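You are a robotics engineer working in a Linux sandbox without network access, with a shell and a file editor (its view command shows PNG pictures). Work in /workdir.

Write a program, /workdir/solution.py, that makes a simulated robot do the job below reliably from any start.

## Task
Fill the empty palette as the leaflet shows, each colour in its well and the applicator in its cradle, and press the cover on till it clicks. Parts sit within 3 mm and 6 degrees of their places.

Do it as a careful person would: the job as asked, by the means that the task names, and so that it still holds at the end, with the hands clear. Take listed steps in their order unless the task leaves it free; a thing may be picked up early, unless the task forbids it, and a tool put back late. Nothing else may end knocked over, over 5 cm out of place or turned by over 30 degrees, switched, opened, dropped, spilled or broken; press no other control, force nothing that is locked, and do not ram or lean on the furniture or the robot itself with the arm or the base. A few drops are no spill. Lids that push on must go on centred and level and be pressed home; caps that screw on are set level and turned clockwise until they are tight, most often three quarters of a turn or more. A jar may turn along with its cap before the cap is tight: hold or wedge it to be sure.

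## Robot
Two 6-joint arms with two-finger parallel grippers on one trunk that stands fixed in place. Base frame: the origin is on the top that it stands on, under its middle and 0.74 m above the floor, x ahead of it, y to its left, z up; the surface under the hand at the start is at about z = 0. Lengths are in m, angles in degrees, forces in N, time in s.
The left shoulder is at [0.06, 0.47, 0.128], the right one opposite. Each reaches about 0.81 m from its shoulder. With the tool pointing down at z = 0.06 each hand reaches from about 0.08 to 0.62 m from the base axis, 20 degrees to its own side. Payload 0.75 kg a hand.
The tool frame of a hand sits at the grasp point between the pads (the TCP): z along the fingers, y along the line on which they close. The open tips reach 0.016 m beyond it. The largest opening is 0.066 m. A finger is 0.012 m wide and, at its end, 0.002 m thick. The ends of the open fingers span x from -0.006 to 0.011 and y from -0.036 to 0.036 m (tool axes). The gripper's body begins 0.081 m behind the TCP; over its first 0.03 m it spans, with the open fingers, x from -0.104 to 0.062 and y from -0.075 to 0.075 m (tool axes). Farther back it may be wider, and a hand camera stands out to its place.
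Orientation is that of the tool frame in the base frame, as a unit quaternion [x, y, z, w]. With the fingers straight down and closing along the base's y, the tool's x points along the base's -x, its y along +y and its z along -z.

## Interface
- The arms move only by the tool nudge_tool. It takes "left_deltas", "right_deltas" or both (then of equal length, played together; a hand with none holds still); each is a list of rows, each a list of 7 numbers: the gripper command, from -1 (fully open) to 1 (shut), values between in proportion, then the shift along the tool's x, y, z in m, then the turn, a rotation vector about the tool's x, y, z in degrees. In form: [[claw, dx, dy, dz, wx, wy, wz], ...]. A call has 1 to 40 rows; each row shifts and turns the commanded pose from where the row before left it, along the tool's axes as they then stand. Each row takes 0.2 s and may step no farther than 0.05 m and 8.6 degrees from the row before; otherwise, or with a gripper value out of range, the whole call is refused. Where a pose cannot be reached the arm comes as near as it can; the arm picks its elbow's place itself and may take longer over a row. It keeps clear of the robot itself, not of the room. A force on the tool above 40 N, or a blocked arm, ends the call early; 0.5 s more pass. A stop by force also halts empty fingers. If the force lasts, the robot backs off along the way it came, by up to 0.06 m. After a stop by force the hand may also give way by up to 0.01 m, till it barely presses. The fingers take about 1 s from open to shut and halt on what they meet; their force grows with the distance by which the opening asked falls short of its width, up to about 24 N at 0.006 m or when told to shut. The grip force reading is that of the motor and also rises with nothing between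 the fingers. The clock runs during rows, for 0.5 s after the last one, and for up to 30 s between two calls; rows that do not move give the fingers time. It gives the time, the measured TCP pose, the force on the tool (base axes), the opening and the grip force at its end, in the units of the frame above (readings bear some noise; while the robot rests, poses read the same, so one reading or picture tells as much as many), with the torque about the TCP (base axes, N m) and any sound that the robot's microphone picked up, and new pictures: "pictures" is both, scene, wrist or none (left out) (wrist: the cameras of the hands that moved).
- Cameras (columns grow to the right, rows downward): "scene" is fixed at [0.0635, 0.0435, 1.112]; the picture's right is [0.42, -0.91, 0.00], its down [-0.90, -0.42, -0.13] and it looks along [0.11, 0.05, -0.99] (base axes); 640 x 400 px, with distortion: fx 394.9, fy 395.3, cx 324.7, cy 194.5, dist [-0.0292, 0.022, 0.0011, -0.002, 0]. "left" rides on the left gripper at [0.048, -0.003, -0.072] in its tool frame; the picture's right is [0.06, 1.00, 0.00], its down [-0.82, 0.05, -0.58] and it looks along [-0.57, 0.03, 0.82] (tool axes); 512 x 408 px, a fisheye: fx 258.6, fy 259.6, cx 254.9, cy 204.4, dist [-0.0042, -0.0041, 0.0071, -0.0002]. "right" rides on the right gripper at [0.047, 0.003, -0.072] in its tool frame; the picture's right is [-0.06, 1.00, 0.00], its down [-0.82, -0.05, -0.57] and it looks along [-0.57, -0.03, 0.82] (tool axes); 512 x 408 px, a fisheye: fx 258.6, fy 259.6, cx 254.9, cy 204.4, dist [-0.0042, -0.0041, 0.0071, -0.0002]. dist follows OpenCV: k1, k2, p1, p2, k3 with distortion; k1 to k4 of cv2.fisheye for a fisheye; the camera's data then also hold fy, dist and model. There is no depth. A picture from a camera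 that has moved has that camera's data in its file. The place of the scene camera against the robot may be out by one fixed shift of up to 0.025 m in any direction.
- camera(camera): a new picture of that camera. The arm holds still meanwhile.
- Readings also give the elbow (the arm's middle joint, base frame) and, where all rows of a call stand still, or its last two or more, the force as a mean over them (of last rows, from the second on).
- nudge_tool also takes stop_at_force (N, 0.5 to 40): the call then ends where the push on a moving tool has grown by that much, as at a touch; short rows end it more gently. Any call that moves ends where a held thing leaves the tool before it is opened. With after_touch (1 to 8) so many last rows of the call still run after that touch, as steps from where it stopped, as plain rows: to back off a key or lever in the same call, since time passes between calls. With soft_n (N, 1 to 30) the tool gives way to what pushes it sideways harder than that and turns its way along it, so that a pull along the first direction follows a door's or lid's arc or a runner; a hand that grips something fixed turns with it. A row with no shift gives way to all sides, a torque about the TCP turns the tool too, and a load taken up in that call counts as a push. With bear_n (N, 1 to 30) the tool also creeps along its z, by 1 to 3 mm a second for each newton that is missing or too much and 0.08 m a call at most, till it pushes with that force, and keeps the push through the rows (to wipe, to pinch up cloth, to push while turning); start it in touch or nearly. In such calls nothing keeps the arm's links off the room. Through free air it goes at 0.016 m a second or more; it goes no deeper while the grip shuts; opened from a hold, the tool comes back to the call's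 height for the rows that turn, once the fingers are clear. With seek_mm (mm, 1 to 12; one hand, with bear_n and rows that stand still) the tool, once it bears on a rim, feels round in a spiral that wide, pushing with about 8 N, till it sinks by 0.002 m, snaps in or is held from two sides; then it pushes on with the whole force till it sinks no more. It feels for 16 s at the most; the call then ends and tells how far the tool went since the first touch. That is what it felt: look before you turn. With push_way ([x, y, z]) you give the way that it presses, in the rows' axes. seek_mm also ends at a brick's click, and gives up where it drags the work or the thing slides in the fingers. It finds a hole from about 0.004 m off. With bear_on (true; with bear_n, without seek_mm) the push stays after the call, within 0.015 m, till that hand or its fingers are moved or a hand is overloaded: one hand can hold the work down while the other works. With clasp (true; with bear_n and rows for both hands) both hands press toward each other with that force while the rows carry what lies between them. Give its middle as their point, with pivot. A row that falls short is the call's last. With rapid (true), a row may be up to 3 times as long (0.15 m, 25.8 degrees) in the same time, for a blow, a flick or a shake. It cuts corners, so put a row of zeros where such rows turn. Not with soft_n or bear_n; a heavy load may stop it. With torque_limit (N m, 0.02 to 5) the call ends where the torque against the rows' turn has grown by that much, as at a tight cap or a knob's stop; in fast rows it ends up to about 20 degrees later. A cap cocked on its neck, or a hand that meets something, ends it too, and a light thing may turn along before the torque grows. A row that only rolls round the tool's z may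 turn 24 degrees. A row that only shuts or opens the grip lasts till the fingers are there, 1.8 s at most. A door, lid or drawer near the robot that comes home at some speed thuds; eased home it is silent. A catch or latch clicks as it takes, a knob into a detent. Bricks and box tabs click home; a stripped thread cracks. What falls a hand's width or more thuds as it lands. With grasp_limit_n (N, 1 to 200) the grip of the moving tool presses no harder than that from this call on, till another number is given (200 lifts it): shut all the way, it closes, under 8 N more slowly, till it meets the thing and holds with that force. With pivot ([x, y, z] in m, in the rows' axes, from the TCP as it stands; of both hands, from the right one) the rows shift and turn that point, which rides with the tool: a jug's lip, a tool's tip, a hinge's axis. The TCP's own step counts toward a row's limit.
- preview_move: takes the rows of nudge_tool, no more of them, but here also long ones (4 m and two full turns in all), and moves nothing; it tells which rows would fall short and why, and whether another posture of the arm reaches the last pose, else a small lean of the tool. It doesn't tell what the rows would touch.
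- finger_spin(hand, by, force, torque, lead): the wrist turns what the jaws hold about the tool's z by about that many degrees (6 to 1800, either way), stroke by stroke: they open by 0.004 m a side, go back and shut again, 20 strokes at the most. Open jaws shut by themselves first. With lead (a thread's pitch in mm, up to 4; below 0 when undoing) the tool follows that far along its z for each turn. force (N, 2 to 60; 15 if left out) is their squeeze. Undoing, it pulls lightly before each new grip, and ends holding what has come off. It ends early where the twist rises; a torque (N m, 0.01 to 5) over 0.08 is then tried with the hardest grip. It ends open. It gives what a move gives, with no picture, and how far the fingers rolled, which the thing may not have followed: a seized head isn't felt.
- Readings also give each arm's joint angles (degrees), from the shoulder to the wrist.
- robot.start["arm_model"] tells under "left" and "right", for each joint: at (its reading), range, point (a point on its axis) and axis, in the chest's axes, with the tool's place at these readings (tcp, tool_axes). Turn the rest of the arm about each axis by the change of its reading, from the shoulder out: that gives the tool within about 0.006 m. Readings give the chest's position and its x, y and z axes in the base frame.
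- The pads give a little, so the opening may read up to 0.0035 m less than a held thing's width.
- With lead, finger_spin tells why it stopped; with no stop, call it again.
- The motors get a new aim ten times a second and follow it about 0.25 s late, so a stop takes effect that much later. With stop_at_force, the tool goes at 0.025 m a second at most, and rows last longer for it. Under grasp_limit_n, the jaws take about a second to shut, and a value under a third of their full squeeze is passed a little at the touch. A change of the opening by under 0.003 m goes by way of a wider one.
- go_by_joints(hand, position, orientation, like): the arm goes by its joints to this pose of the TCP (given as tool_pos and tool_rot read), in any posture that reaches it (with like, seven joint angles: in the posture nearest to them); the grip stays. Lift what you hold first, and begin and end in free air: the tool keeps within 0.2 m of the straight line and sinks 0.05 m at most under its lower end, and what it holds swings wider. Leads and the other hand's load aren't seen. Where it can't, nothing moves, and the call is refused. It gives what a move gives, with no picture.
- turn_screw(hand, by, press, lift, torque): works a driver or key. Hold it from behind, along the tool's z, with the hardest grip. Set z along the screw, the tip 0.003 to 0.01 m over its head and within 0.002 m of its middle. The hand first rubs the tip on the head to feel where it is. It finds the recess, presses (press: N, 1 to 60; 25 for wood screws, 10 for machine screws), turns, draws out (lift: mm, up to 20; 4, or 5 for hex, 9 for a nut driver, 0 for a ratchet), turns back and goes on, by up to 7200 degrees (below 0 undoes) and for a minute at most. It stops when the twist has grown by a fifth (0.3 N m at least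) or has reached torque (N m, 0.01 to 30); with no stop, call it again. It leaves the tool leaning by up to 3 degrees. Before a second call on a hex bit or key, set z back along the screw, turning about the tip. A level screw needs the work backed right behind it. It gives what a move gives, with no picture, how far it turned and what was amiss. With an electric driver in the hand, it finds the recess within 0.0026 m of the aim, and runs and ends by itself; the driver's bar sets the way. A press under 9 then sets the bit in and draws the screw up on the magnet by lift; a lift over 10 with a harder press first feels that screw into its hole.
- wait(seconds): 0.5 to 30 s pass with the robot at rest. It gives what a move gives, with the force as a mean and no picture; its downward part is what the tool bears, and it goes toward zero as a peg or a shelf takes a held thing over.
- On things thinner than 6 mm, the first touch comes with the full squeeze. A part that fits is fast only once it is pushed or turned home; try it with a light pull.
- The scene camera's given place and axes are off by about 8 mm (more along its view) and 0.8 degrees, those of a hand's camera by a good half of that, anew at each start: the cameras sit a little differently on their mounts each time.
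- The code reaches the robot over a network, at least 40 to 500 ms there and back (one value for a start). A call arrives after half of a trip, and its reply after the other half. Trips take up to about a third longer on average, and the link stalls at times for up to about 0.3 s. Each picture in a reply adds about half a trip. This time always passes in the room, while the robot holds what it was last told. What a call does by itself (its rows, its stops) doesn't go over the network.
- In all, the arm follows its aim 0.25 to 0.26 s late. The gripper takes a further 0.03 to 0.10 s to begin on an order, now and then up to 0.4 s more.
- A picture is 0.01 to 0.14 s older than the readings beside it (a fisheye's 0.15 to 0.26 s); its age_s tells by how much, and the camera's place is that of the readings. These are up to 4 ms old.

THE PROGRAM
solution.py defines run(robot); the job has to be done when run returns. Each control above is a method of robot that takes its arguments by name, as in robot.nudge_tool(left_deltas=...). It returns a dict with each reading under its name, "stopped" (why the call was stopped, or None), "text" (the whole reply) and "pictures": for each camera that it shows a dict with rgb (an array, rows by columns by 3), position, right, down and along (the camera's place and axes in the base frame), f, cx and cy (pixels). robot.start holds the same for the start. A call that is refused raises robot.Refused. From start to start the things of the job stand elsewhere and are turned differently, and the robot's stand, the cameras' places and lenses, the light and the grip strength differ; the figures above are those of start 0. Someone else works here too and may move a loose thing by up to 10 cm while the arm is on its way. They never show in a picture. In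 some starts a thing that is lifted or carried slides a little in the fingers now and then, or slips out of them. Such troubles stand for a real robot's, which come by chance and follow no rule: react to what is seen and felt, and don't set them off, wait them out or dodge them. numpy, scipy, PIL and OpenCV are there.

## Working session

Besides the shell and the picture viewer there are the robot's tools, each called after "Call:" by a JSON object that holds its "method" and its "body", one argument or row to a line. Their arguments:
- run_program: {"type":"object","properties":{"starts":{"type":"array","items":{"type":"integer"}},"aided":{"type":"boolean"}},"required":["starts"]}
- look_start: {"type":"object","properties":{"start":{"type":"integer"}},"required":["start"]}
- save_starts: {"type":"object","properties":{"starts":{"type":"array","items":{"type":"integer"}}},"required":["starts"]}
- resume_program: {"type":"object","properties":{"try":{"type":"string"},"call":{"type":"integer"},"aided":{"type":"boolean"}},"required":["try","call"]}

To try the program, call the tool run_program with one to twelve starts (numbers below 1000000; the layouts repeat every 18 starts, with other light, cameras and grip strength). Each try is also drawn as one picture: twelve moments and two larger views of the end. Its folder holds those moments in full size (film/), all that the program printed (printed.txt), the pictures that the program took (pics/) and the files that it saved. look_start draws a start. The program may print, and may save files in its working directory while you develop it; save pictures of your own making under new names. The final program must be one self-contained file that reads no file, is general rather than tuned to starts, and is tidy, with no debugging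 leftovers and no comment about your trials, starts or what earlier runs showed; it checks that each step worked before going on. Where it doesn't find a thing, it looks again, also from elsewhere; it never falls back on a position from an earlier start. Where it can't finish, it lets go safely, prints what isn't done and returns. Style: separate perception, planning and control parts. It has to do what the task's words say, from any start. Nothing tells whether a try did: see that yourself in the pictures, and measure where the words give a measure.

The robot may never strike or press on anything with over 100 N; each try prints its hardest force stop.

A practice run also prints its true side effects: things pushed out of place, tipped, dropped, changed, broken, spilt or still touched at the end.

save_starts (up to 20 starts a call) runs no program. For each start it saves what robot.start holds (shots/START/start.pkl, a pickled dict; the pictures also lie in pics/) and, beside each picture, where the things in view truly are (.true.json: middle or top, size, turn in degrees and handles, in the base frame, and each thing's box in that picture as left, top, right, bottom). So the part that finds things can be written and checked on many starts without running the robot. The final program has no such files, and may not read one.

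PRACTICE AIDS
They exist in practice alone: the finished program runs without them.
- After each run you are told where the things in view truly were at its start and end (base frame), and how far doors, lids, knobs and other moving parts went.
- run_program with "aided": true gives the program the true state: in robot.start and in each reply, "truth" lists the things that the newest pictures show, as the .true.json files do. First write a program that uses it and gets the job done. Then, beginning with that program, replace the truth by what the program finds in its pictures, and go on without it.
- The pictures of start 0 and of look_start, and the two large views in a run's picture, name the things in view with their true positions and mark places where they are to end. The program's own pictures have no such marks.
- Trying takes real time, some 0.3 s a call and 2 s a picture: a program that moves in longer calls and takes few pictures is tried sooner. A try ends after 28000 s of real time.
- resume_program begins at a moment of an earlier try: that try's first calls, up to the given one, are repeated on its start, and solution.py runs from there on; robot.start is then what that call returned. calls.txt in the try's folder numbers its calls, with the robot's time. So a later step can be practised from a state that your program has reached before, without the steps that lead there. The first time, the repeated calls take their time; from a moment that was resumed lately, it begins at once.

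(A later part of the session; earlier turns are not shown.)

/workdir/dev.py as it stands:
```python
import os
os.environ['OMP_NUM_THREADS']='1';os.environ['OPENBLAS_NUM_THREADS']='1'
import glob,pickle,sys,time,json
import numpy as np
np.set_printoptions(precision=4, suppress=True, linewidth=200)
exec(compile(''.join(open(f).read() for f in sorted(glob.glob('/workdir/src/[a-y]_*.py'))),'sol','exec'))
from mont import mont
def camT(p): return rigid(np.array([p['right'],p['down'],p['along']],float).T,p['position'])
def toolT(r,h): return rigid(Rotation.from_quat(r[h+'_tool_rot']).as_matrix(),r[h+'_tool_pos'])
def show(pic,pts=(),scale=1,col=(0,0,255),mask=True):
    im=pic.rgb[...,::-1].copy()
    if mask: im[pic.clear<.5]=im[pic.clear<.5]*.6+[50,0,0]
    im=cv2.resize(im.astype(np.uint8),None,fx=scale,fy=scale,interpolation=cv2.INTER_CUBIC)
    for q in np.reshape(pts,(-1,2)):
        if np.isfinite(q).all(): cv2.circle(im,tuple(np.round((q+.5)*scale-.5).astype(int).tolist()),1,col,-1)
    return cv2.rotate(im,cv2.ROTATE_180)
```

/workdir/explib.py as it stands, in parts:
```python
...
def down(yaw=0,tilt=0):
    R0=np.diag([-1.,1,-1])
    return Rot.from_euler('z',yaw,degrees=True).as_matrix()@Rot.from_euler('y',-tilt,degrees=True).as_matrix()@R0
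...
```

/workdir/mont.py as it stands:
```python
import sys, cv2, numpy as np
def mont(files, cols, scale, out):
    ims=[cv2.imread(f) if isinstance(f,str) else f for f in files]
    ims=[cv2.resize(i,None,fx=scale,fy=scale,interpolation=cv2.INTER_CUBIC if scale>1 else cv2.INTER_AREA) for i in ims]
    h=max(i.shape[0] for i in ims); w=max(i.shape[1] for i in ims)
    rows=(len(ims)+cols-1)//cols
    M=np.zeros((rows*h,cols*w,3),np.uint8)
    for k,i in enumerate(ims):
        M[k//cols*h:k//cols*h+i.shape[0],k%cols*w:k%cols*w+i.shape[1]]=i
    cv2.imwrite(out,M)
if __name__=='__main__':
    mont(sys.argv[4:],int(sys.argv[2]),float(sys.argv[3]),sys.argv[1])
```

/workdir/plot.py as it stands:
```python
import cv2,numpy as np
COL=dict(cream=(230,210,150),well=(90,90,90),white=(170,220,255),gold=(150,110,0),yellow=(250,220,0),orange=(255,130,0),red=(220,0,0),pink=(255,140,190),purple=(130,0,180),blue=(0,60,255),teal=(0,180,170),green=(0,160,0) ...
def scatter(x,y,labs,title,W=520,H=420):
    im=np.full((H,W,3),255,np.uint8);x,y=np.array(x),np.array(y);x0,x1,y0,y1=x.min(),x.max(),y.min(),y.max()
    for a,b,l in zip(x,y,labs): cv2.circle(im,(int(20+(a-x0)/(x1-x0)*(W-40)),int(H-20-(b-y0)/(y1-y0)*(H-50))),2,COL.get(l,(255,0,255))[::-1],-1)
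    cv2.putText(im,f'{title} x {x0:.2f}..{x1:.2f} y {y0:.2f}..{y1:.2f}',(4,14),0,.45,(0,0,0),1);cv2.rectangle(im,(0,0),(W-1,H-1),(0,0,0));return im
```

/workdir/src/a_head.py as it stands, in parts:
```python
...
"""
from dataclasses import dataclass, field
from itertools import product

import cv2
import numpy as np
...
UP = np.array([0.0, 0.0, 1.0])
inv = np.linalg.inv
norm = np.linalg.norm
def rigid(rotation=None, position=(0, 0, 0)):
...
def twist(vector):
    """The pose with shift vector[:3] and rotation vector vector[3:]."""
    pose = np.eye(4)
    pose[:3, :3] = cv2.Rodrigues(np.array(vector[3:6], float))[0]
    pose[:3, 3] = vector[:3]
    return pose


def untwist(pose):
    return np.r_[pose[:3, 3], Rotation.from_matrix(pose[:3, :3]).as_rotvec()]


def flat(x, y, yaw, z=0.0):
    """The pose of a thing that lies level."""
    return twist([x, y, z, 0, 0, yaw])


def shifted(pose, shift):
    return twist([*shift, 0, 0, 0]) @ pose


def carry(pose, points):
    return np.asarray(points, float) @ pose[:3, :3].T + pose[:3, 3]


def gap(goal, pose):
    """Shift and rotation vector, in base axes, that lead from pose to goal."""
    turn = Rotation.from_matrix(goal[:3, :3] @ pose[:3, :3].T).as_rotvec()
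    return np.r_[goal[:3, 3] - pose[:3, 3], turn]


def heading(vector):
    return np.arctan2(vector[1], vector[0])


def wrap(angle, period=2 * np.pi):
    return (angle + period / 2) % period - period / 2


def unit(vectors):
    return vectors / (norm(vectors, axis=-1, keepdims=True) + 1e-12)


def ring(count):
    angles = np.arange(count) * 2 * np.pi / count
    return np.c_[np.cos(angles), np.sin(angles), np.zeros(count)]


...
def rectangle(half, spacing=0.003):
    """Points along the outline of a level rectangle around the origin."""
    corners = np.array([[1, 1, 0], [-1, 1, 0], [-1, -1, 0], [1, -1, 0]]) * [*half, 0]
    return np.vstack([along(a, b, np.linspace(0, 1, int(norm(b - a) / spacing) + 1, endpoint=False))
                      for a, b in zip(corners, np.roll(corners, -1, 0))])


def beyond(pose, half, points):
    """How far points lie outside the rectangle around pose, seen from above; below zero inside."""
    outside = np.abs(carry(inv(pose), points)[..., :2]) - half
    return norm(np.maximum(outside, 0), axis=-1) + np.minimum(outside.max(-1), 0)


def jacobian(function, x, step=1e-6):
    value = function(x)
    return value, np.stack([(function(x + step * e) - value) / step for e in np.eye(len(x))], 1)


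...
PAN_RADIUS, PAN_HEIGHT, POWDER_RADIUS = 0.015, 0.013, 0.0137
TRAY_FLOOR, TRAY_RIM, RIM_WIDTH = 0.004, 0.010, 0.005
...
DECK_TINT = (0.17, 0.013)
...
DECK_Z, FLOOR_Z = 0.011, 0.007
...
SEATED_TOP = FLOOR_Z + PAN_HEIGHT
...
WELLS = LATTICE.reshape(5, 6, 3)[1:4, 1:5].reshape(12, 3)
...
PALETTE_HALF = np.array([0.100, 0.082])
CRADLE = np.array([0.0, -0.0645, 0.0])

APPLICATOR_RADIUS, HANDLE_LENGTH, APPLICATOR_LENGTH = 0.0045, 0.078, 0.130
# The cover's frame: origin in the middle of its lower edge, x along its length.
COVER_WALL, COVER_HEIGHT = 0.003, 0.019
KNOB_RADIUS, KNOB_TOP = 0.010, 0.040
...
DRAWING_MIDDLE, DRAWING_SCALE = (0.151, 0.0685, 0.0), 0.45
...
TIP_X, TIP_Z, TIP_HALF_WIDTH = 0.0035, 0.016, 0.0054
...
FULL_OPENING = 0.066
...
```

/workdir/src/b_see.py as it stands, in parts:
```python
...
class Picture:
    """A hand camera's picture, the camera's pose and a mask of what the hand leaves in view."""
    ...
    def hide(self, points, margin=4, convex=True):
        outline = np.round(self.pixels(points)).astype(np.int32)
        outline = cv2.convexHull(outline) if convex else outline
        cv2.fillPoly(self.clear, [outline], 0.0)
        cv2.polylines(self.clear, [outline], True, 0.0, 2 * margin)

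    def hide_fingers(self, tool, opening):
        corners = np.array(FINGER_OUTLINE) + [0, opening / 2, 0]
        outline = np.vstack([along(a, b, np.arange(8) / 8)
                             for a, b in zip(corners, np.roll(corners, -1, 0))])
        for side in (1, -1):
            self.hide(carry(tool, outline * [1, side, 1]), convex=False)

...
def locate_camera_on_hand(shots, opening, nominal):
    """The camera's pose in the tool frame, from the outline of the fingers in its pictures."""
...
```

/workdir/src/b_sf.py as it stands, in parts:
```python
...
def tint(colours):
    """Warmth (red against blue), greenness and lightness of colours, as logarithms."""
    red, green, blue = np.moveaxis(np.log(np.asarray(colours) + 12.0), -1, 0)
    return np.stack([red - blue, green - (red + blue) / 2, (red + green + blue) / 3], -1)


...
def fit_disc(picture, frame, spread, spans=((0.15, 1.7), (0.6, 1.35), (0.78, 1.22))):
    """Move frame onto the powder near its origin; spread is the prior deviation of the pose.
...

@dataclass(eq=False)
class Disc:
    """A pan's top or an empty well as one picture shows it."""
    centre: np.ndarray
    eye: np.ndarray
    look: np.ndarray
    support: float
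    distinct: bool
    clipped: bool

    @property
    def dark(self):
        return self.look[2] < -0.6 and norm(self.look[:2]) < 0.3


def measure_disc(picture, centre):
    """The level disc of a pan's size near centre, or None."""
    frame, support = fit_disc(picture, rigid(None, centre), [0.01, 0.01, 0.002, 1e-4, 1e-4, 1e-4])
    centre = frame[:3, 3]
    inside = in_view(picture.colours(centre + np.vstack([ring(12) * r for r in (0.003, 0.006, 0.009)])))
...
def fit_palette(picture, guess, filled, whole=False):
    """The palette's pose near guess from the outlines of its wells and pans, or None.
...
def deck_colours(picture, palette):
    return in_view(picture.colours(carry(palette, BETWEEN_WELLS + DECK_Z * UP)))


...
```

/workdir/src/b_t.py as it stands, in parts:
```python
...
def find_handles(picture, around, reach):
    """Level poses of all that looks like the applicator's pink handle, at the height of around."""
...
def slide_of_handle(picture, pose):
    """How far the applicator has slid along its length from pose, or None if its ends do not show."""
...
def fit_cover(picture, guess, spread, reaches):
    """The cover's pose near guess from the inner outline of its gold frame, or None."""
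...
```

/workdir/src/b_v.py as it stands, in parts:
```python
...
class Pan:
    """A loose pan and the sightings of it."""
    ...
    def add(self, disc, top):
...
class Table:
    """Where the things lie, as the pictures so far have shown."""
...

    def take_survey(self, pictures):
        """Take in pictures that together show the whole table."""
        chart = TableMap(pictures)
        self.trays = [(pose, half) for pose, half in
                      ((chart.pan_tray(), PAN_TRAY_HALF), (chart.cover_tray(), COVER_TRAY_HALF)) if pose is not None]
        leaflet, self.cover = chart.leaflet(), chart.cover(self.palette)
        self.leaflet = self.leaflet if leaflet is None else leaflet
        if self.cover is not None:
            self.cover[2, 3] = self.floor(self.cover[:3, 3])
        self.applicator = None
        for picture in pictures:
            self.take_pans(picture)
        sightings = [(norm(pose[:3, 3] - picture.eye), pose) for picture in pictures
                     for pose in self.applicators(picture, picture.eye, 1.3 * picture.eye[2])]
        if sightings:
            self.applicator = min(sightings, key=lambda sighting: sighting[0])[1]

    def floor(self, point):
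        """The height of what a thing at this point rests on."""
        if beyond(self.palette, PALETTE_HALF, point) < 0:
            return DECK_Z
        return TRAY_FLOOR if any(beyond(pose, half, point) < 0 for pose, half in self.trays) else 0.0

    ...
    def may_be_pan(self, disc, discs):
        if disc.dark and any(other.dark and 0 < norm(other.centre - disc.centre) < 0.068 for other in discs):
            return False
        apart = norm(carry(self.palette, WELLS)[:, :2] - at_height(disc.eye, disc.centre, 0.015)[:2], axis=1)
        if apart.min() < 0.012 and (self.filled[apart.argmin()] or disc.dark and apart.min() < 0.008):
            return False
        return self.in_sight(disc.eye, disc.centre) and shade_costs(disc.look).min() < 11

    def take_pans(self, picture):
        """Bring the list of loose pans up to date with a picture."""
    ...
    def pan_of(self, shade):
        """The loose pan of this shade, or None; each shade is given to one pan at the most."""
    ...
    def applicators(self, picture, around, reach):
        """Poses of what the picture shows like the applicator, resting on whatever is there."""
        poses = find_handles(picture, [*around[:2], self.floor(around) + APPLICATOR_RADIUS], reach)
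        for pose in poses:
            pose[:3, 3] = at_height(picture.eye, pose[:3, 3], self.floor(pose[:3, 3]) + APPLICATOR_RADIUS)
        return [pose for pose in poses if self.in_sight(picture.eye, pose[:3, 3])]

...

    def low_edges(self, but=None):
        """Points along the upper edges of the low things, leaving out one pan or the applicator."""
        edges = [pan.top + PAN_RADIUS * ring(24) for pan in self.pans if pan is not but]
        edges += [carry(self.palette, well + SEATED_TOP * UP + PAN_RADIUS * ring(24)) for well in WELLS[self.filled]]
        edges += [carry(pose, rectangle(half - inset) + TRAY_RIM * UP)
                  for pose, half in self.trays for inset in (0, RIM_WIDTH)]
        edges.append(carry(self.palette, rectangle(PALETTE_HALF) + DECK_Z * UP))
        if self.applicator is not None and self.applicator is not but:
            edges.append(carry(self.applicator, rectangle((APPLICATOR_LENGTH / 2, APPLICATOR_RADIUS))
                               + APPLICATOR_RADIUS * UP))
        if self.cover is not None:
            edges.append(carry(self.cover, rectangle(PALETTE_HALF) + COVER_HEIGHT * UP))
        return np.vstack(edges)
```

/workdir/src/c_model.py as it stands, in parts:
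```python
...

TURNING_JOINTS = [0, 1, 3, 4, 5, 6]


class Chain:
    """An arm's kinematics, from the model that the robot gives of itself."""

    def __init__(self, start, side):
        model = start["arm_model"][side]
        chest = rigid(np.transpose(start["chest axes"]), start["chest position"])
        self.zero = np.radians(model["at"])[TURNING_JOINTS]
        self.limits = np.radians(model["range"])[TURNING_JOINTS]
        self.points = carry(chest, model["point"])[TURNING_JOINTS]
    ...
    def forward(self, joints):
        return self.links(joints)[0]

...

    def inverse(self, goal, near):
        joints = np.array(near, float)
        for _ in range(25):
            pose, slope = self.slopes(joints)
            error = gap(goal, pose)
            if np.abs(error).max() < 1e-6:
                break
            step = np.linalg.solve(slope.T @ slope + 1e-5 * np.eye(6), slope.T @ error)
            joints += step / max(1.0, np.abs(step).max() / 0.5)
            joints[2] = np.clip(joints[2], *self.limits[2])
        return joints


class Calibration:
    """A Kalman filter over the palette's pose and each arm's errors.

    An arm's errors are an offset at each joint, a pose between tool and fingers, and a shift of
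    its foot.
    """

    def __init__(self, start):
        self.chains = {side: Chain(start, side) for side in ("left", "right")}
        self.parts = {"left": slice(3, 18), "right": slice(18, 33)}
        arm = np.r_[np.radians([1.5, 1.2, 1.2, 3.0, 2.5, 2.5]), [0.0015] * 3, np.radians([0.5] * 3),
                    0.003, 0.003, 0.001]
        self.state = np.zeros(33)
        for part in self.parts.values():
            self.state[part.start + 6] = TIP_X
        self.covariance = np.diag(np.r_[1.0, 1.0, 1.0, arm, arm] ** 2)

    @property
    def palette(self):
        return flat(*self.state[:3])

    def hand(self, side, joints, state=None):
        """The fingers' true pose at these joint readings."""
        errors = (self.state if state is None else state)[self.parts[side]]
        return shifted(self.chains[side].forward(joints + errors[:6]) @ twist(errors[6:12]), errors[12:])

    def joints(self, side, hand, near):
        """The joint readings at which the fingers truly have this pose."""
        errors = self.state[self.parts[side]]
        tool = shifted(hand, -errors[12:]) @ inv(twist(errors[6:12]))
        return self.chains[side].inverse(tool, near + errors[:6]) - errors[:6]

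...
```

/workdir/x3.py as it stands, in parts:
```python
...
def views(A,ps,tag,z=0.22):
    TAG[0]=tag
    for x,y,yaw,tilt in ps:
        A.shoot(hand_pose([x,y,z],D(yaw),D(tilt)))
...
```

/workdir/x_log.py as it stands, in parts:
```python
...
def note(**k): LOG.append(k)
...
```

```bash
cd /workdir && cp -r src src_old && git init -q . 2>/dev/null; mv src/b_v.py src/c_table.py && python - <<'E'
import re
def sub(f,a,b,n=1):
    s=open(f).read();assert a in s,(f,a);open(f,'w').write(s.replace(a,b,n))
sub('src/a_head.py','from dataclasses import dataclass, field\nfrom itertools import product\n','from dataclasses import dataclass\nfrom functools import cached_property\nfrom itertools import product\n')
sub('src/a_head.py','''def unit(vectors):''','''def level(pose, z):
    """The pose laid flat at height z."""
    return flat(*pose[:2, 3], heading(pose[:3, 0]), z)


def unit(vectors):''')
sub('src/c_model.py','''class Calibration:
    """A Kalman filter over the palette's pose and each arm's errors.

    An arm's errors are an offset at each joint, a pose between tool and fingers, and a shift of
    its foot.
    """

    def __init__(self, start):
        self.chains = {side: Chain(start, side) for side in ("left", "right")}
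''','''@dataclass
class View:
    """A hand camera's shot with the readings that go with it."""
    side: str
    shot: dict
    joints: np.ndarray
    opening: float


class Calibration:
    """A Kalman filter over the palette's pose and each arm's errors, and the cameras' traits.

    An arm's errors are an offset at each joint, a pose between tool and fingers, and a shift of
    its foot.
    """

    def __init__(self, start):
        self.chains = {side: Chain(start, side) for side in SIDES}
''')
sub('src/c_model.py','''        self.covariance = np.diag(np.r_[1.0, 1.0, 1.0, arm, arm] ** 2)
''','''        self.covariance = np.diag(np.r_[1.0, 1.0, 1.0, arm, arm] ** 2)
        self.tuned = set()
        self.casts = dict.fromkeys(SIDES, DECK_TINT)
        self.mounts = {}
        for side in SIDES:
            shot = start["pictures"][side]
            camera = rigid(np.transpose([shot["right"], shot["down"], shot["along"]]), shot["position"])
            self.mounts[side] = inv(read_tool(start, side) @ flat(TIP_X, 0, 0)) @ camera
''')
sub('src/c_model.py','''class Chain:''','''def read_tool(reply, side):
    return rigid(Rotation.from_quat(reply[f"{side}_tool_rot"]).as_matrix(), reply[f"{side}_tool_pos"])


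class Chain:''')
sub('src/c_model.py','TURNING_JOINTS = [0, 1, 3, 4, 5, 6]','SIDES = ("right", "left")\nTURNING_JOINTS = [0, 1, 3, 4, 5, 6]')
s=open('src/c_model.py').read()
i=s.index('    def joints(self, side, hand, near):')
s=s[:i]+'''    def joints(self, side, hand, near=None):
        """The joint readings at which the fingers truly have this pose."""
        chain, errors = self.chains[side], self.state[self.parts[side]]
        tool = shifted(hand, -errors[12:]) @ inv(twist(errors[6:12]))
        return chain.inverse(tool, chain.posture(tool) if near is None else near + errors[:6]) - errors[:6]

    def picture(self, view, fingers_hidden=True):
        hand = self.hand(view.side, view.joints)
        picture = Picture(view.shot, hand @ self.mounts[view.side], self.casts[view.side])
        if fingers_hidden:
            picture.hide_fingers(hand, view.opening)
        return picture

    def take_mount(self, views):
        """Locate a camera on its hand from views with the fingers open; tells whether that worked."""
        side = views[0].side
        mount = locate_camera_on_hand([view.shot for view in views], views[0].opening, self.mounts[side])
        if mount is not None:
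            self.mounts[side] = mount
        return mount is not None

    def take_cast(self, views):
        """Learn a camera's colour cast from views of the palette's deck."""
        deck = np.vstack([deck_colours(self.picture(view), self.palette) for view in views])
        if len(deck):
            unclipped = deck.max(1) <= max(245, np.percentile(deck.max(1), 20))
            self.casts[views[0].side] = np.median(tint(deck[unclipped]), 0)[:2]

    def observe(self, view, palette, information):
        """Take in the palette's pose as a view shows it.

        Gives the pose at which that hand, staying close to where it is, will meet the palette.
        """
        in_hand = inv(self.hand(view.side, view.joints)) @ palette

        def misfit(state):
            return untwist(inv(flat(*state[:3])) @ self.hand(view.side, view.joints, state) @ in_hand)

        noise = 4 * inv(information) + np.diag(np.square([0.0006] * 3 + [0.002] * 3))
        error, slope = jacobian(misfit, self.state)
        drift = np.zeros(len(self.state))
        drift[self.parts[view.side]][:6] = np.radians(0.04)
        for slid in (0.0003, 0.003, 0.1):
            drift[:3] = slid, slid, 5 * slid
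            covariance = self.covariance + np.diag(drift ** 2)
            if error @ np.linalg.solve(slope @ covariance @ slope.T + noise, error) < 22:
                break
        if slid == 0.1 or not self.tuned:
            self.state[:3] = *palette[:2, 3], heading(palette[:3, 0])
        state = self.state
        for _ in range(3):
            error, slope = jacobian(misfit, state)
            gain = covariance @ slope.T @ inv(slope @ covariance @ slope.T + noise)
            state = self.state - gain @ (error + slope @ (self.state - state))
        self.state, self.covariance = state, covariance - gain @ slope @ covariance
        self.tuned.add(view.side)
        local = np.diag(np.square([0.002] * 3 + [0.008] * 3))
        return self.palette @ twist(local @ np.linalg.solve(local + 4 * inv(information), misfit(state)))
'''
s=s.replace('''    def inverse(self, goal, near):''','''    def wrist(self, tool):
        """The way from the shoulder to the wrist."""
        return tool[:3, 3] - self.wrist_length * tool[:3, 2] - self.shoulder

    def posture(self, tool):
        """Rough joint angles, elbow up, for a tool that points down."""
        outward, sense = heading(self.wrist(tool)), self.axes[0, 2]
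        roll = wrap(outward - heading(-tool[:3, 0]))
        return np.r_[sense * outward, np.radians([20, 70, 0, 90]), sense * roll]

    def inverse(self, goal, near):''')
open('src/c_model.py','w').write(s)

f='src/c_table.py'
sub(f,'''    def take_survey(self, pictures):
        """Take in pictures that together show the whole table."""
''','''    def take_palette(self, view, held=None, search=False):
        """The palette's pose for the hand that took this view, or None.

        held are points that outline what the hand holds. Without search the palette is only
        looked for where it was last seen.
        """
        picture, tuned = self.calibration.picture(view), self.calibration.tuned
        if held is not None:
            picture.hide(held, 3)
        fit = fit_palette(picture, self.palette, self.filled) if view.side in tuned else None
        if fit and norm(gap(fit[0], self.palette) * [1, 1, 0, 0, 0, 0.1]) > 0.008:
            fit = fit_palette(picture, fit[0], self.filled, whole=True)
        if not fit and search:
            fit = find_palette(picture, self.filled, self.palette if tuned else None)
        return self.calibration.observe(view, *fit) if fit else None

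    def take_survey(self, pictures):
        """Take in pictures that together show the whole table."""
''')
sub(f,'''        apart = norm(carry(self.palette, WELLS)''','''        if self.cover is not None and beyond(self.cover, PALETTE_HALF, disc.centre) < 0:
            return False
        if beyond(self.palette, PALETTE_HALF, disc.centre) < 0 and norm(disc.centre - disc.eye) > 0.26:
            return False
        apart = norm(carry(self.palette, WELLS)''')
s=open(f).read()
i=s.index('    def low_edges(self')
s=s[:i]+'''    def low_edges(self, but):
        """Points along the upper edges of the low things, leaving out the one that lies at but."""
        applicator = rectangle((APPLICATOR_LENGTH / 2, APPLICATOR_RADIUS)) + APPLICATOR_RADIUS * UP
        tops = [pan.top for pan in self.pans] + list(carry(self.palette, WELLS[self.filled] + SEATED_TOP * UP))
        things = [(rigid(None, top), PAN_RADIUS * ring(24)) for top in tops]
        things += [(self.applicator, applicator), (self.cover, rectangle(PALETTE_HALF) + COVER_HEIGHT * UP)]
        edges = [carry(pose, outline) for pose, outline in things
                 if pose is not None and norm(pose[:2, 3] - but[:2]) > 0.005]
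        edges += [carry(pose, rectangle(half - inset) + TRAY_RIM * UP)
                  for pose, half in self.trays for inset in (0, RIM_WIDTH)]
        return np.vstack([*edges, carry(self.palette, rectangle(PALETTE_HALF) + DECK_Z * UP)])
'''
open(f,'w').write(s)
E
cat > src/c_tparts.py <<'E'

# ----------------------------------------------------------------------------------------------
# Perception: the parts to be fitted
# ----------------------------------------------------------------------------------------------

ALL_ROUND = np.radians(np.arange(0, 360, 15))
BOTH_WAYS = ALL_ROUND[::12]


class Part:
    """A part: how it is held, where it belongs and how it is seen.

    place     its pose in the palette's frame
    spins     turns about the vertical that leave it looking the same
    turns     headings of the hand against it
    foot      the height of its underside, and
    depths    those of the fingertips (the best first), over the origin of its frame
    width     the opening that the fingers read when they hold it
    openings  those for looking at it, for taking it and for letting it go
    """

    def __init__(self, table):
        self.table = table

    def outline(self, pose):
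        return carry(pose, rectangle(self.half, 0.015) + self.foot * UP)

    def resting(self, pose):
        """The pose lowered onto whatever is under it."""
        return level(pose, self.table.floor(pose[:3, 3]) - self.foot)

    def hides(self, pose):
        """Points around what the part hides from the camera."""
        return self.outline(pose)


class PanPart(Part):
    spins = turns = ALL_ROUND
    half, foot, depths = (PAN_RADIUS, PAN_RADIUS), -PAN_HEIGHT, (-0.0085, -0.006)
    width, openings, squeeze = 0.0285, (0.06, 0.047, 0.037), 15
    pick_looks, place_looks = (0.055, 0.020), (0.021, 0.008)

    def __init__(self, table, well, shade):
        super().__init__(table)
        self.well, self.shade, self.name = well, shade, f"the {shade} pan"
        self.place = rigid(None, WELLS[well] + SEATED_TOP * UP)
        self.pan = None

    def pose(self):
        self.pan = self.table.pan_of(self.shade)
        return None if self.pan is None else rigid(None, self.pan.top)

    def spot(self, picture):
        self.table.take_pans(picture)
        return self.pose()

    def refine(self, picture, pose):
        fitted, support = fit_disc(picture, pose, [0.004, 0.004, 0.002, 1e-4, 1e-4, 1e-4])
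        return fitted if support > 0.5 else pose

    def refine_held(self, picture, pose):
        fitted, support = fit_disc(picture, pose, [0.003, 0.001, 0.0015, 0.01, 0.04, 1e-4])
        return shifted(pose, fitted[:3, 3] - pose[:3, 3]) if support > 0.4 else pose

    def hides(self, pose):
        return carry(pose, np.vstack([PAN_RADIUS * ring(16) + z * UP for z in (0, self.foot)]))

    def see_seated(self, picture, seat):
        fitted, support = fit_disc(picture, seat, [0.004, 0.004, 0.0003, 1e-4, 1e-4, 1e-4])
        return fitted if support > 0.4 else None

    def note_taken(self):
        self.table.pans = [pan for pan in self.table.pans if pan is not self.pan]

    def note_loose(self, pose):
        self.table.contents[self.well] = None
        self.table.pans.append(Pan(pose[:3, 3].copy(), self.pan.sightings))

    def note_seated(self):
        self.table.contents[self.well] = self.shade


class ApplicatorPart(Part):
    name, place = "the applicator", rigid(None, CRADLE + CRADLE_AXIS_Z * UP)
    spins = turns = BOTH_WAYS
    half, foot, depths = (APPLICATOR_LENGTH / 2, APPLICATOR_RADIUS), -APPLICATOR_RADIUS, (-0.003,)
    width, openings, squeeze = 0.008, (0.06, 0.024, 0.015), 15
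    pick_looks, place_looks = (0.075, 0.035), (0.022, 0.010)

    def pose(self):
        return self.table.applicator

    def spot(self, picture):
        before = self.table.applicator
        around = picture.eye if before is None else before[:3, 3]
        poses = self.table.applicators(picture, around, 0.2)
        if not poses:
            return None
        pose = min(poses, key=lambda pose: norm(pose[:3, 3] - around))
        turned = before is not None and pose[:3, 0] @ before[:3, 0] < 0
        self.table.applicator = pose @ flat(0, 0, np.pi * turned)
        return self.table.applicator

    def refine(self, picture, pose):
        seen = self.spot(picture)
        return pose if seen is None else seen

    def refine_held(self, picture, pose):
        return pose @ flat(slide_of_handle(picture, pose) or 0.0, 0, 0)

    def see_seated(self, picture, seat):
        poses = find_handles(picture, seat[:3, 3], 0.1)
        return min(poses, key=lambda pose: norm(gap(pose, seat)[:3]), default=None)

    def note_taken(self):
        self.table.applicator = None

    def note_loose(self, pose):
        self.table.applicator = pose

    def note_seated(self):
        self.table.applicator = self.table.palette @ self.place


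class CoverPart(Part):
    name, place = "the cover", rigid(None, COVER_SEAT_Z * UP)
    spins, turns = BOTH_WAYS, ALL_ROUND
    half, foot, depths = PALETTE_HALF, 0.0, (0.024,)
    width, openings, squeeze = 0.021, (0.06, 0.04, 0.04), 200
    pick_looks, place_looks = (0.105, 0.045), (0.033, 0.017)

    def pose(self):
        return self.table.cover

    def spot(self, picture):
        if self.table.cover is None:
            return None
        pose = fit_cover(picture, self.table.cover, [0.03, 0.03, 0.01, 0.03, 0.03, 0.2], (0.03, 0.008, 0.004))
        if pose is not None:
            self.table.cover = pose
        return pose

    def refine(self, picture, pose):
        fitted = fit_cover(picture, pose, [0.004] * 3 + [0.03] * 3, (0.008, 0.004))
        return pose if fitted is None else fitted

    refine_held = refine

    def hides(self, pose):
        return carry(pose, KNOB_RADIUS * ring(8) + COVER_HEIGHT * UP)

    def see_seated(self, picture, seat):
        return fit_cover(picture, seat, [0.004] * 3 + [0.03] * 3, (0.008, 0.004))

    def note_taken(self):
        self.table.cover = None

    def note_loose(self, pose):
        self.table.cover = pose

    def note_seated(self):
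        self.table.cover = self.table.palette @ self.place
E
cat > src/d_plan.py <<'E'

# ----------------------------------------------------------------------------------------------
# Planning
# ----------------------------------------------------------------------------------------------

TILTS = np.radians([0, 10, 20])
LONGEST_REACH = 0.597
JOINT_MARGINS = np.radians([[10, 10], [10, 3], [20, 10], [60, 60], [110, 4], [12, 12]]) * [1, -1]
# Points on the gripper's body and on its camera, and on the fingers, in the hand's frame.
BODY = np.vstack([*(rectangle((0.083, 0.075), 0.025) + [-0.0245, 0, z] for z in (-0.081, -0.14)),
                  [(0.07, y, -0.06) for y in (-0.02, 0.02)]])
FINGERS = np.array([(x, y, TIP_Z) for x in (-0.006, 0.006) for y in (-0.035, 0, 0.035)])

# Where the hands look at the table from, and where they wait: x, y, yaw and tilt in degrees.
SURVEY = {
    "right": [(0.36, -0.10, 30, -5), (0.32, -0.20, 50, -20), (0.20, -0.20, 90, -20),
              (0.24, -0.28, 80, -20), (0.24, -0.24, 20, -20)],
    "left": [(0.40, 0.42, -40, -20), (0.40, 0.28, 0, -20), (0.36, 0.28, -60, -20), (0.16, 0.20, -40, -20),
             (0.32, 0.20, -50, -20), (0.36, 0.16, -80, -10), (0.32, 0.06, -40, -5)]}
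REST = {"right": (0.30, -0.40, 0, 0), "left": (0.30, 0.40, 0, 0)}


def hand_pose(tip, yaw, tilt=0.0):
    """The hand's pose with its fingertips at tip, pointing down and by tilt towards the heading yaw."""
    rotation = (flat(0, 0, yaw) @ twist([0, 0, 0, 0, np.pi - tilt, 0]))[:3, :3]
    return rigid(rotation, tip - TIP_Z * rotation[:, 2])


def high_pose(x, y, yaw, tilt):
    return hand_pose(np.array([x, y, 0.22]), *np.radians([yaw, tilt]))


def joint_path(calibration, side, origin, goals, step=0.04):
    """Joint readings that lead the hand through the goals, evenly in height, slowing at the end."""
    path, start = [], calibration.hand(side, origin)
    for number, goal in enumerate(goals, 1):
        end = calibration.joints(side, goal)
        count = int(max(norm(gap(goal, start)[:3]) / step, np.abs(end - origin).max() / np.radians(7.5))) + 1
        shares = np.arange(1, count) / count
        for share in np.r_[shares, 1 - 0.3 / count] if number == len(goals) else shares:
            joints = origin + share * (end - origin)
            pose = calibration.hand(side, joints)
            pose[2, 3] = start[2, 3] + share * (goal[2, 3] - start[2, 3])
            path.append(calibration.joints(side, pose, joints))
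        path.append(end)
        origin, start = end, goal
    return path


@dataclass(frozen=True)
class Grip:
    """Which hand holds a part, and how: see Part for depth and turn."""
    side: str
    tilt: float
    depth: float
    turn: float

    def hand(self, pose):
        tip = carry(pose, self.depth * UP) + TIP_HALF_WIDTH * np.sin(self.tilt) * UP
        return hand_pose(tip, heading(pose[:3, 0]) + self.turn, self.tilt)


@dataclass
class Move:
    """A part's way to its seat, turned there by spin, or to a spot where it is taken anew."""
    cost: float
    grip: Grip
    spin: float
    spot: np.ndarray = None


@dataclass
class Stance:
    """A pose of a hand at a part, and how awkward it is."""
    planner: "Planner"
    side: str
    hand: np.ndarray
    cost: float

    @cached_property
    def in_reach(self):
        return all(self.planner.in_reach(self.side, shifted(self.hand, z * UP)) for z in (0, 0.06))


class Planner:
    """Chooses hands, grips, routes and places to look from."""

    def __init__(self, table):
        self.table, self.calibration = table, table.calibration
        self.failed_hands = []

    def in_reach(self, side, hand):
        chain = self.calibration.chains[side]
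        if norm(chain.wrist(hand)) > LONGEST_REACH + 0.02:
            return False
        joints = self.calibration.joints(side, hand)
        low, high = (chain.limits + JOINT_MARGINS).T
        met = np.abs(gap(hand, self.calibration.hand(side, joints))).max() < 1e-4
        return met and np.all((low < joints) & (joints < high))

    def stance(self, side, hand, part, opening, edges, wells=None):
        """Rate a pose in which the fingers open or close around a part."""
        wrist = self.calibration.chains[side].wrist(hand)
        room = self.table.room(carry(hand, BODY)) if norm(wrist) < LONGEST_REACH else 0.0
        if room < 0.004:
            return Stance(self, side, hand, np.inf)
        x, y, z = np.abs(carry(inv(hand), edges) - TIP_Z * UP).T
        tips = hand[2, 3] + TIP_Z * hand[2, 2] - TIP_HALF_WIDTH * abs(hand[2, 0])
        finger_room = np.max([x - TIP_HALF_WIDTH - 0.4 * z, y - opening / 2 - 0.002 - 0.35 * z,
                              part.width / 2 - y, 2.5 * (tips - edges[:, 2])], 0).min(initial=1.0)
        yaw = heading(-hand[:3, 0])
        cost = (0.6 * abs(wrap(yaw - heading(wrist))) + 2.5 * abs(hand[2, 0]) + 30 * max(0, norm(wrist) - 0.56)
                + 5 * max(0, 1 - finger_room / 0.006) ** 2 + 8 * max(0, 1 - room / 0.03) ** 2)
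        for failed in self.failed_hands:
            if norm(failed[:2, 3] - hand[:2, 3]) < 0.015:
                cost += 5 * max(0, 1 - abs(wrap(yaw - heading(failed[:3, 0]), np.pi)) / 0.8)
        if wells is not None:
            ahead, aside, _ = carry(inv(flat(*hand[:2, 3], yaw)), wells).T
            cost += 0.6 * max(0, 8 - np.sum((ahead > -0.055) & (np.abs(aside) < 0.12)))
        return Stance(self, side, hand, cost)

    def stances(self, part, pose, grip, opening, wells=None):
        """Stances at a part all round, by the hand's turn against it."""
        edges = self.table.low_edges(but=pose[:3, 3])
        edges = edges[norm(edges - pose[:3, 3], axis=1) < 0.06]
        turns = ALL_ROUND if part.turns is ALL_ROUND else part.spins
        return [self.stance(grip.side, Grip(grip.side, grip.tilt, grip.depth, turn).hand(pose),
                            part, opening, edges, wells) for turn in turns]

    def transfer(self, part, source, target, held, at_hand, seating):
        """The best move straight from source, or from the grip held, to target; or None."""
        wells = carry(self.table.palette, WELLS) if seating else None
        grips = [held] if held else [Grip(*style, 0.0) for style in product(SIDES, TILTS, part.depths)]
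        options = []
        for grip in grips:
            places = self.stances(part, target, grip, part.openings[2], wells)
            if all(place.cost == np.inf for place in places):
                continue
            picks = [None] if held else self.stances(part, source, grip, part.openings[1])
            extra = 1.0 * (grip.side != at_hand) + 2.0 * (grip.depth != part.depths[0])
            for (pick, turn), spin in product(zip(picks, [held.turn] if held else part.turns), part.spins):
                place = places[round((turn + spin) / (2 * np.pi) * len(places)) % len(places)]
                stances = [place] if held else [pick, place]
                options.append((extra + sum(stance.cost for stance in stances), grip, turn, spin, stances))
        for cost, grip, turn, spin, stances in sorted(options, key=lambda option: option[0]):
            if cost < np.inf and all(stance.in_reach for stance in stances):
                return Move(cost, Grip(grip.side, grip.tilt, grip.depth, turn), spin)
        return None

    def free_spots(self, part, near):
        """Poses at which the part could lie with room around it, those handy for both arms first."""
        table, radius = self.table, max(part.half)
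        points = np.array(list(product(np.arange(0.12, 0.52, 0.02), np.arange(-0.42, 0.42, 0.02), [0.0])))
        free = norm(points[:, None, :2] - table.low_edges(but=near)[::2, :2], axis=2).min(1) > radius + 0.025
        for pose in (table.palette, table.cover):
            if pose is not None:
                free &= beyond(pose, PALETTE_HALF, points) > radius + 0.03
        reaches = [norm((points - chain.shoulder)[:, :2], axis=1) for chain in self.calibration.chains.values()]
        order = np.argsort(np.maximum(np.max(reaches, 0), 0.53) + 0.1 * norm(points - near, axis=1))
        spots = []
        for point in points[order[free[order]]]:
            if table.room([point]) > radius + 0.06 and all(norm(point - other) > 0.035 for other in spots):
                spots.append(point)
        return [part.resting(flat(*spot[:2], 0)) for spot in spots]

    def relay(self, part, source, held, at_hand):
        """The best move to a spot from which another move leads to the seat, or None."""
        seat, best = self.table.palette @ part.place, None
        for spot in self.free_spots(part, source[:3, 3])[:12]:
            first = self.transfer(part, source, spot, held, at_hand, seating=False)
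            second = first and self.transfer(part, spot, seat, None, None, seating=True)
            if second and (best is None or first.cost + second.cost < best.cost):
                best = Move(first.cost + second.cost, first.grip, first.spin, spot)
                if best.cost < 7:
                    break
        return best

    def move(self, part, source, held, at_hand):
        """The next move that brings a part towards its seat, or None."""
        direct = self.transfer(part, source, self.table.palette @ part.place, held, at_hand, seating=True)
        if direct and direct.cost < 10:
            return direct
        relay = self.relay(part, source, held, at_hand)
        return relay if relay and (direct is None or relay.cost + 4 < direct.cost) else direct

    def route(self, side, joints, goal, load):
        """Joint readings that lead to the hand pose goal clear of all things, with the points load in hand."""
        start, points = self.calibration.hand(side, joints), np.vstack([BODY, FINGERS, *load])
        shoulder = self.calibration.chains[side].shoulder

        def room(hand):
            return self.table.room(carry(hand, points))

        def raised(hand, height):
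            return shifted(hand, max(0.0, height - carry(hand, points)[:, 2].min()) * UP)

        def drawn_in(hand):
            out = (hand[:3, 3] - shoulder) * [1, 1, 0]
            return shifted(hand, 0.34 * unit(out) - out)

        routes = []
        for height, early, late in product((0.04, 0.07, 0.11) if load else (0.06, 0.11), (0, 1), (0, 1)):
            first, last = raised(start, height), raised(goal, height)
            stops = [start, first, *[drawn_in(first)] * early, *[drawn_in(last)] * late, last]
            stops = [stop for before, stop in zip(stops, stops[1:])
                     if min(np.abs(gap(stop, other)).max() for other in (before, goal)) > 0.003]
            path = joint_path(self.calibration, side, joints, [*stops, goal])
            routes.append((min(room(self.calibration.hand(side, step)) for step in path), path))
            if routes[-1][0] > min(0.02, room(start), room(goal)) - 0.003:
                return path
        return max(routes, key=lambda route: route[0])[1]

    def survey(self, side, repeat):
        """Poses that show a side of the table; each repeat looks from a little elsewhere."""
        return [high_pose(x - 0.015 * min(repeat, 2), y, yaw + 12 * np.sin(2 * repeat), tilt)
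                for x, y, yaw, tilt in SURVEY[side]]

    def lookouts(self, side, point, ways):
        """Poses that show a point; ways gives for each the height and the heading against the arm's."""
        out = (point - self.calibration.chains[side].shoulder) * [1, 1, 0]
        for height, turn in ways:
            for back in np.arange(0.02, 0.2, 0.02):
                tip = point * [1, 1, 0] - back * unit(out) + height * UP
                hand = hand_pose(tip, heading(out) + np.radians(turn))
                stretch = norm(self.calibration.chains[side].wrist(hand))
                if stretch < 0.585 and self.table.room(carry(hand, BODY)) > 0.03 and self.in_reach(side, hand):
                    yield hand
                    break

    def reading_poses(self):
        """Poses of the right hand that show the leaflet's drawing of the palette."""
        leaflet = self.table.leaflet
        for back, aside, tilt in ((0.06, 0, 42), (0.07, -0.04, 42), (0.08, 0.04, 45), (0.10, -0.02, 50)):
            tip = carry(leaflet, (-back, aside - DRAWING_MIDDLE[0], 0.14))
            hand = hand_pose(tip, heading(leaflet[:3, 0]), np.radians(tilt))
            if self.in_reach("right", hand):
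                yield hand

    def nearer_side(self, point):
        return min(SIDES, key=lambda side: norm(point - self.calibration.chains[side].shoulder))
E
cat > src/e_control.py <<'E'

# ----------------------------------------------------------------------------------------------
# Control
# ----------------------------------------------------------------------------------------------

class Setback(Exception):
    """A step did not work out; it can be tried again."""


class Arm:
    """Moves one hand by true poses, making up for the play that friction gives each joint.

    A joint rests at its command plus sag, less play in the direction in which it last moved.
    Both are learnt from the readings as the arm works.
    """
    PLAY = np.radians([0.3, 0.7, 0.55, 0.15, 0.15, 0.4])
    LEVERS = np.array([0.5, 0.5, 0.35, 0.15, 0.15, 0.08])

    def __init__(self, robot, side, calibration):
        self.robot, self.side, self.calibration = robot, side, calibration
        self.chain = calibration.chains[side]
        self.take(robot.start)
        self.command = self.joints.copy()
        self.sag, self.play, self.way = np.zeros(6), self.PLAY.copy(), np.zeros(6)
        self.claw = -1.0

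    def take(self, reply):
        self.reply = reply
        read = np.radians(reply[f"{self.side}_joint angles"])[TURNING_JOINTS]
        self.joints = read + 0.25 * (self.chain.inverse(read_tool(reply, self.side), read) - read)

    @property
    def hand(self):
        return self.calibration.hand(self.side, self.joints)

    @property
    def opening(self):
        return self.reply[f"{self.side}_opening"]

    def heard(self, sound):
        return any(line.startswith("heard") and sound in line for line in self.reply["text"].splitlines())

    def send(self, commands, hold=0, **options):
        """Command these joint angles one after the other, then stand still for hold rows."""
        rows, aim = [], self.chain.forward(self.command)
        for command in commands:
            goal = self.chain.forward(command)
            step = untwist(inv(aim) @ goal)
            count = int(max(norm(step[:3]) / 0.048, norm(step[3:]) / np.radians(8.4))) + 1
            for left in range(count, 0, -1):
                step = untwist(inv(aim) @ goal) / left
                rows.append([self.claw, *step[:3].tolist(), *np.degrees(step[3:]).tolist()])
                aim = aim @ twist(step)
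        rows += [[self.claw, 0, 0, 0, 0, 0, 0]] * hold
        for first in range(0, len(rows), 40):
            extra = options if first + 40 >= len(rows) else {}
            self.take(self.robot.nudge_tool(**{f"{self.side}_deltas": rows[first:first + 40]}, **extra))
            if self.reply["stopped"]:
                self.resume()
                raise Setback(f"the {self.side} arm was stopped: {self.reply['stopped']}")
        if len(commands):
            self.command = np.array(commands[-1])

    def resume(self):
        """After a stop the robot's aim is the pose that it reads."""
        self.command, self.way = self.joints.copy(), np.zeros(6)
        self.sag = np.radians([0, 0.5, 0, 0, 0.3, 0])

    def follow(self, path, free=True, **options):
        """Lead the joints through a list of wanted readings; free tells that nothing will be touched."""
        start, previous, way = self.joints, self.joints, self.way
        command, commands, driven = self.command, [], np.zeros(6, bool)
        for joints in path:
            moving = np.abs(joints - previous) * self.LEVERS > 0.0004
            way = np.where(moving, np.sign(joints - previous), way)
            command = np.where(moving, joints - self.sag + way * self.play, command)
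            previous, driven = np.where(moving, joints, previous), driven | moving
            commands.append(command)
        self.send(commands, **options)
        if free:
            self.learn(way, driven, np.abs(self.joints - start).max() < np.radians(4))
        self.way = way

    def learn(self, way, driven, short):
        surprise = driven * (self.joints - self.command - self.sag + way * self.play)
        turned_back = short & (way == -self.way) & (self.PLAY > np.radians(0.2))
        play = np.clip(self.play - 0.25 * turned_back * way * surprise, 0.6 * self.PLAY, 2 * self.PLAY)
        self.sag += np.array([1, 1, 0.9, 0.7, 0.7, 1]) * (surprise + way * (play - self.play))
        self.play = play

    def path(self, goal, step=0.04):
        return joint_path(self.calibration, self.side, self.joints, [goal], step)

    def go(self, goal, within, tries=3, step=0.01):
        """Bring the hand to a nearby goal through free air, to within a distance if it can."""
        for _ in range(tries):
            error = gap(goal, self.hand)
            if norm(error[:3]) < within and norm(error[3:]) < 0.008 + 5 * within:
                break
            self.follow(self.path(goal, step))

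    def lower(self, goal):
        """Move gently to a goal on the way to which the hand may meet something."""
        self.follow(self.path(goal, step=0.004), free=False, hold=1)

    def push(self, depth):
        """Aim the hand further down, against whatever holds it up."""
        deeper = self.calibration.joints(self.side, shifted(self.hand, -depth * UP), self.joints)
        self.send([self.command + deeper - self.joints], hold=2)

    def rise(self, height):
        self.follow(self.path(shifted(self.hand, height * UP), step=0.012))

    def view(self, path):
        """Follow a path and take a picture at rest."""
        self.follow(path, hold=2, pictures="wrist")
        return View(self.side, self.reply["pictures"][self.side], self.joints, self.opening)

    def set_opening(self, width):
        """The fingers go to this opening with the next move."""
        self.claw = float(np.clip(1 - 2 * width / FULL_OPENING, -1, 1))

    def close(self, squeeze):
        self.claw = 1.0
        self.send([], hold=5, grasp_limit_n=squeeze)

    def open(self, width):
        self.set_opening(width)
        self.send([], hold=3)
E
cat > src/f_job.py <<'E'

# ----------------------------------------------------------------------------------------------
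# The job
# ----------------------------------------------------------------------------------------------

TRIES = 9


@dataclass
class Load:
    """A part in a hand: its pose in the hand's frame, and where it was taken from."""
    part: Part
    grip: Grip
    in_hand: np.ndarray
    origin: np.ndarray
    misses: int = 0

    def hand_for(self, pose):
        return pose @ inv(self.in_hand)


class Job:
    def __init__(self, robot):
        self.calibration = Calibration(robot.start)
        self.table = Table(self.calibration)
        self.planner = Planner(self.table)
        self.arms = {side: Arm(robot, side, self.calibration) for side in SIDES}
        self.arm, self.load = self.arms["left"], None
        self.surveys = 0
        self.todo = ["the pans", "the applicator", "the cover"]

    def do(self):
        self.persist(self.survey)
        shades = self.persist(self.read_leaflet)
        parts = [PanPart(self.table, well, shade) for well, shade in enumerate(shades)]
        parts += [ApplicatorPart(self.table), CoverPart(self.table)]
        self.todo = [part.name for part in parts]
        for part in parts:
            self.persist(self.install, part)
            self.todo.remove(part.name)

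    def persist(self, step, *arguments):
        """Try a step until it works."""
        for tries_left in reversed(range(TRIES)):
            try:
                self.recover()
                return step(*arguments)
            except Setback as setback:
                print(f"Setback: {setback}")
                if not tries_left:
                    raise

    # Moving and looking

    def use(self, side):
        """Make this the working arm; the other one gets out of its way."""
        if side != self.arm.side:
            self.park()
            self.arm = self.arms[side]

    def park(self):
        self.arm.follow(self.route(high_pose(*REST[self.arm.side])))

    def route(self, goal):
        load = [self.load.part.outline(self.load.in_hand)] if self.load else []
        return self.planner.route(self.arm.side, self.arm.joints, goal, load)

    def view_from(self, goal):
        view = self.arm.view(self.route(goal))
        self.check_load()
        return view

    def see_palette(self, view, search=False):
        hidden = self.load.part.hides(self.arm.hand @ self.load.in_hand) if self.load else None
        return self.table.take_palette(view, hidden, search)

    def survey(self):
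        """Look the whole table over, tune the arms on the palette and note where all things lie."""
        views, repeat, self.surveys = {}, self.surveys, self.surveys + 1
        for side in SIDES:
            self.use(side)
            self.arm.set_opening(FULL_OPENING)
            views[side] = [self.view_from(pose) for pose in self.planner.survey(side, repeat)]
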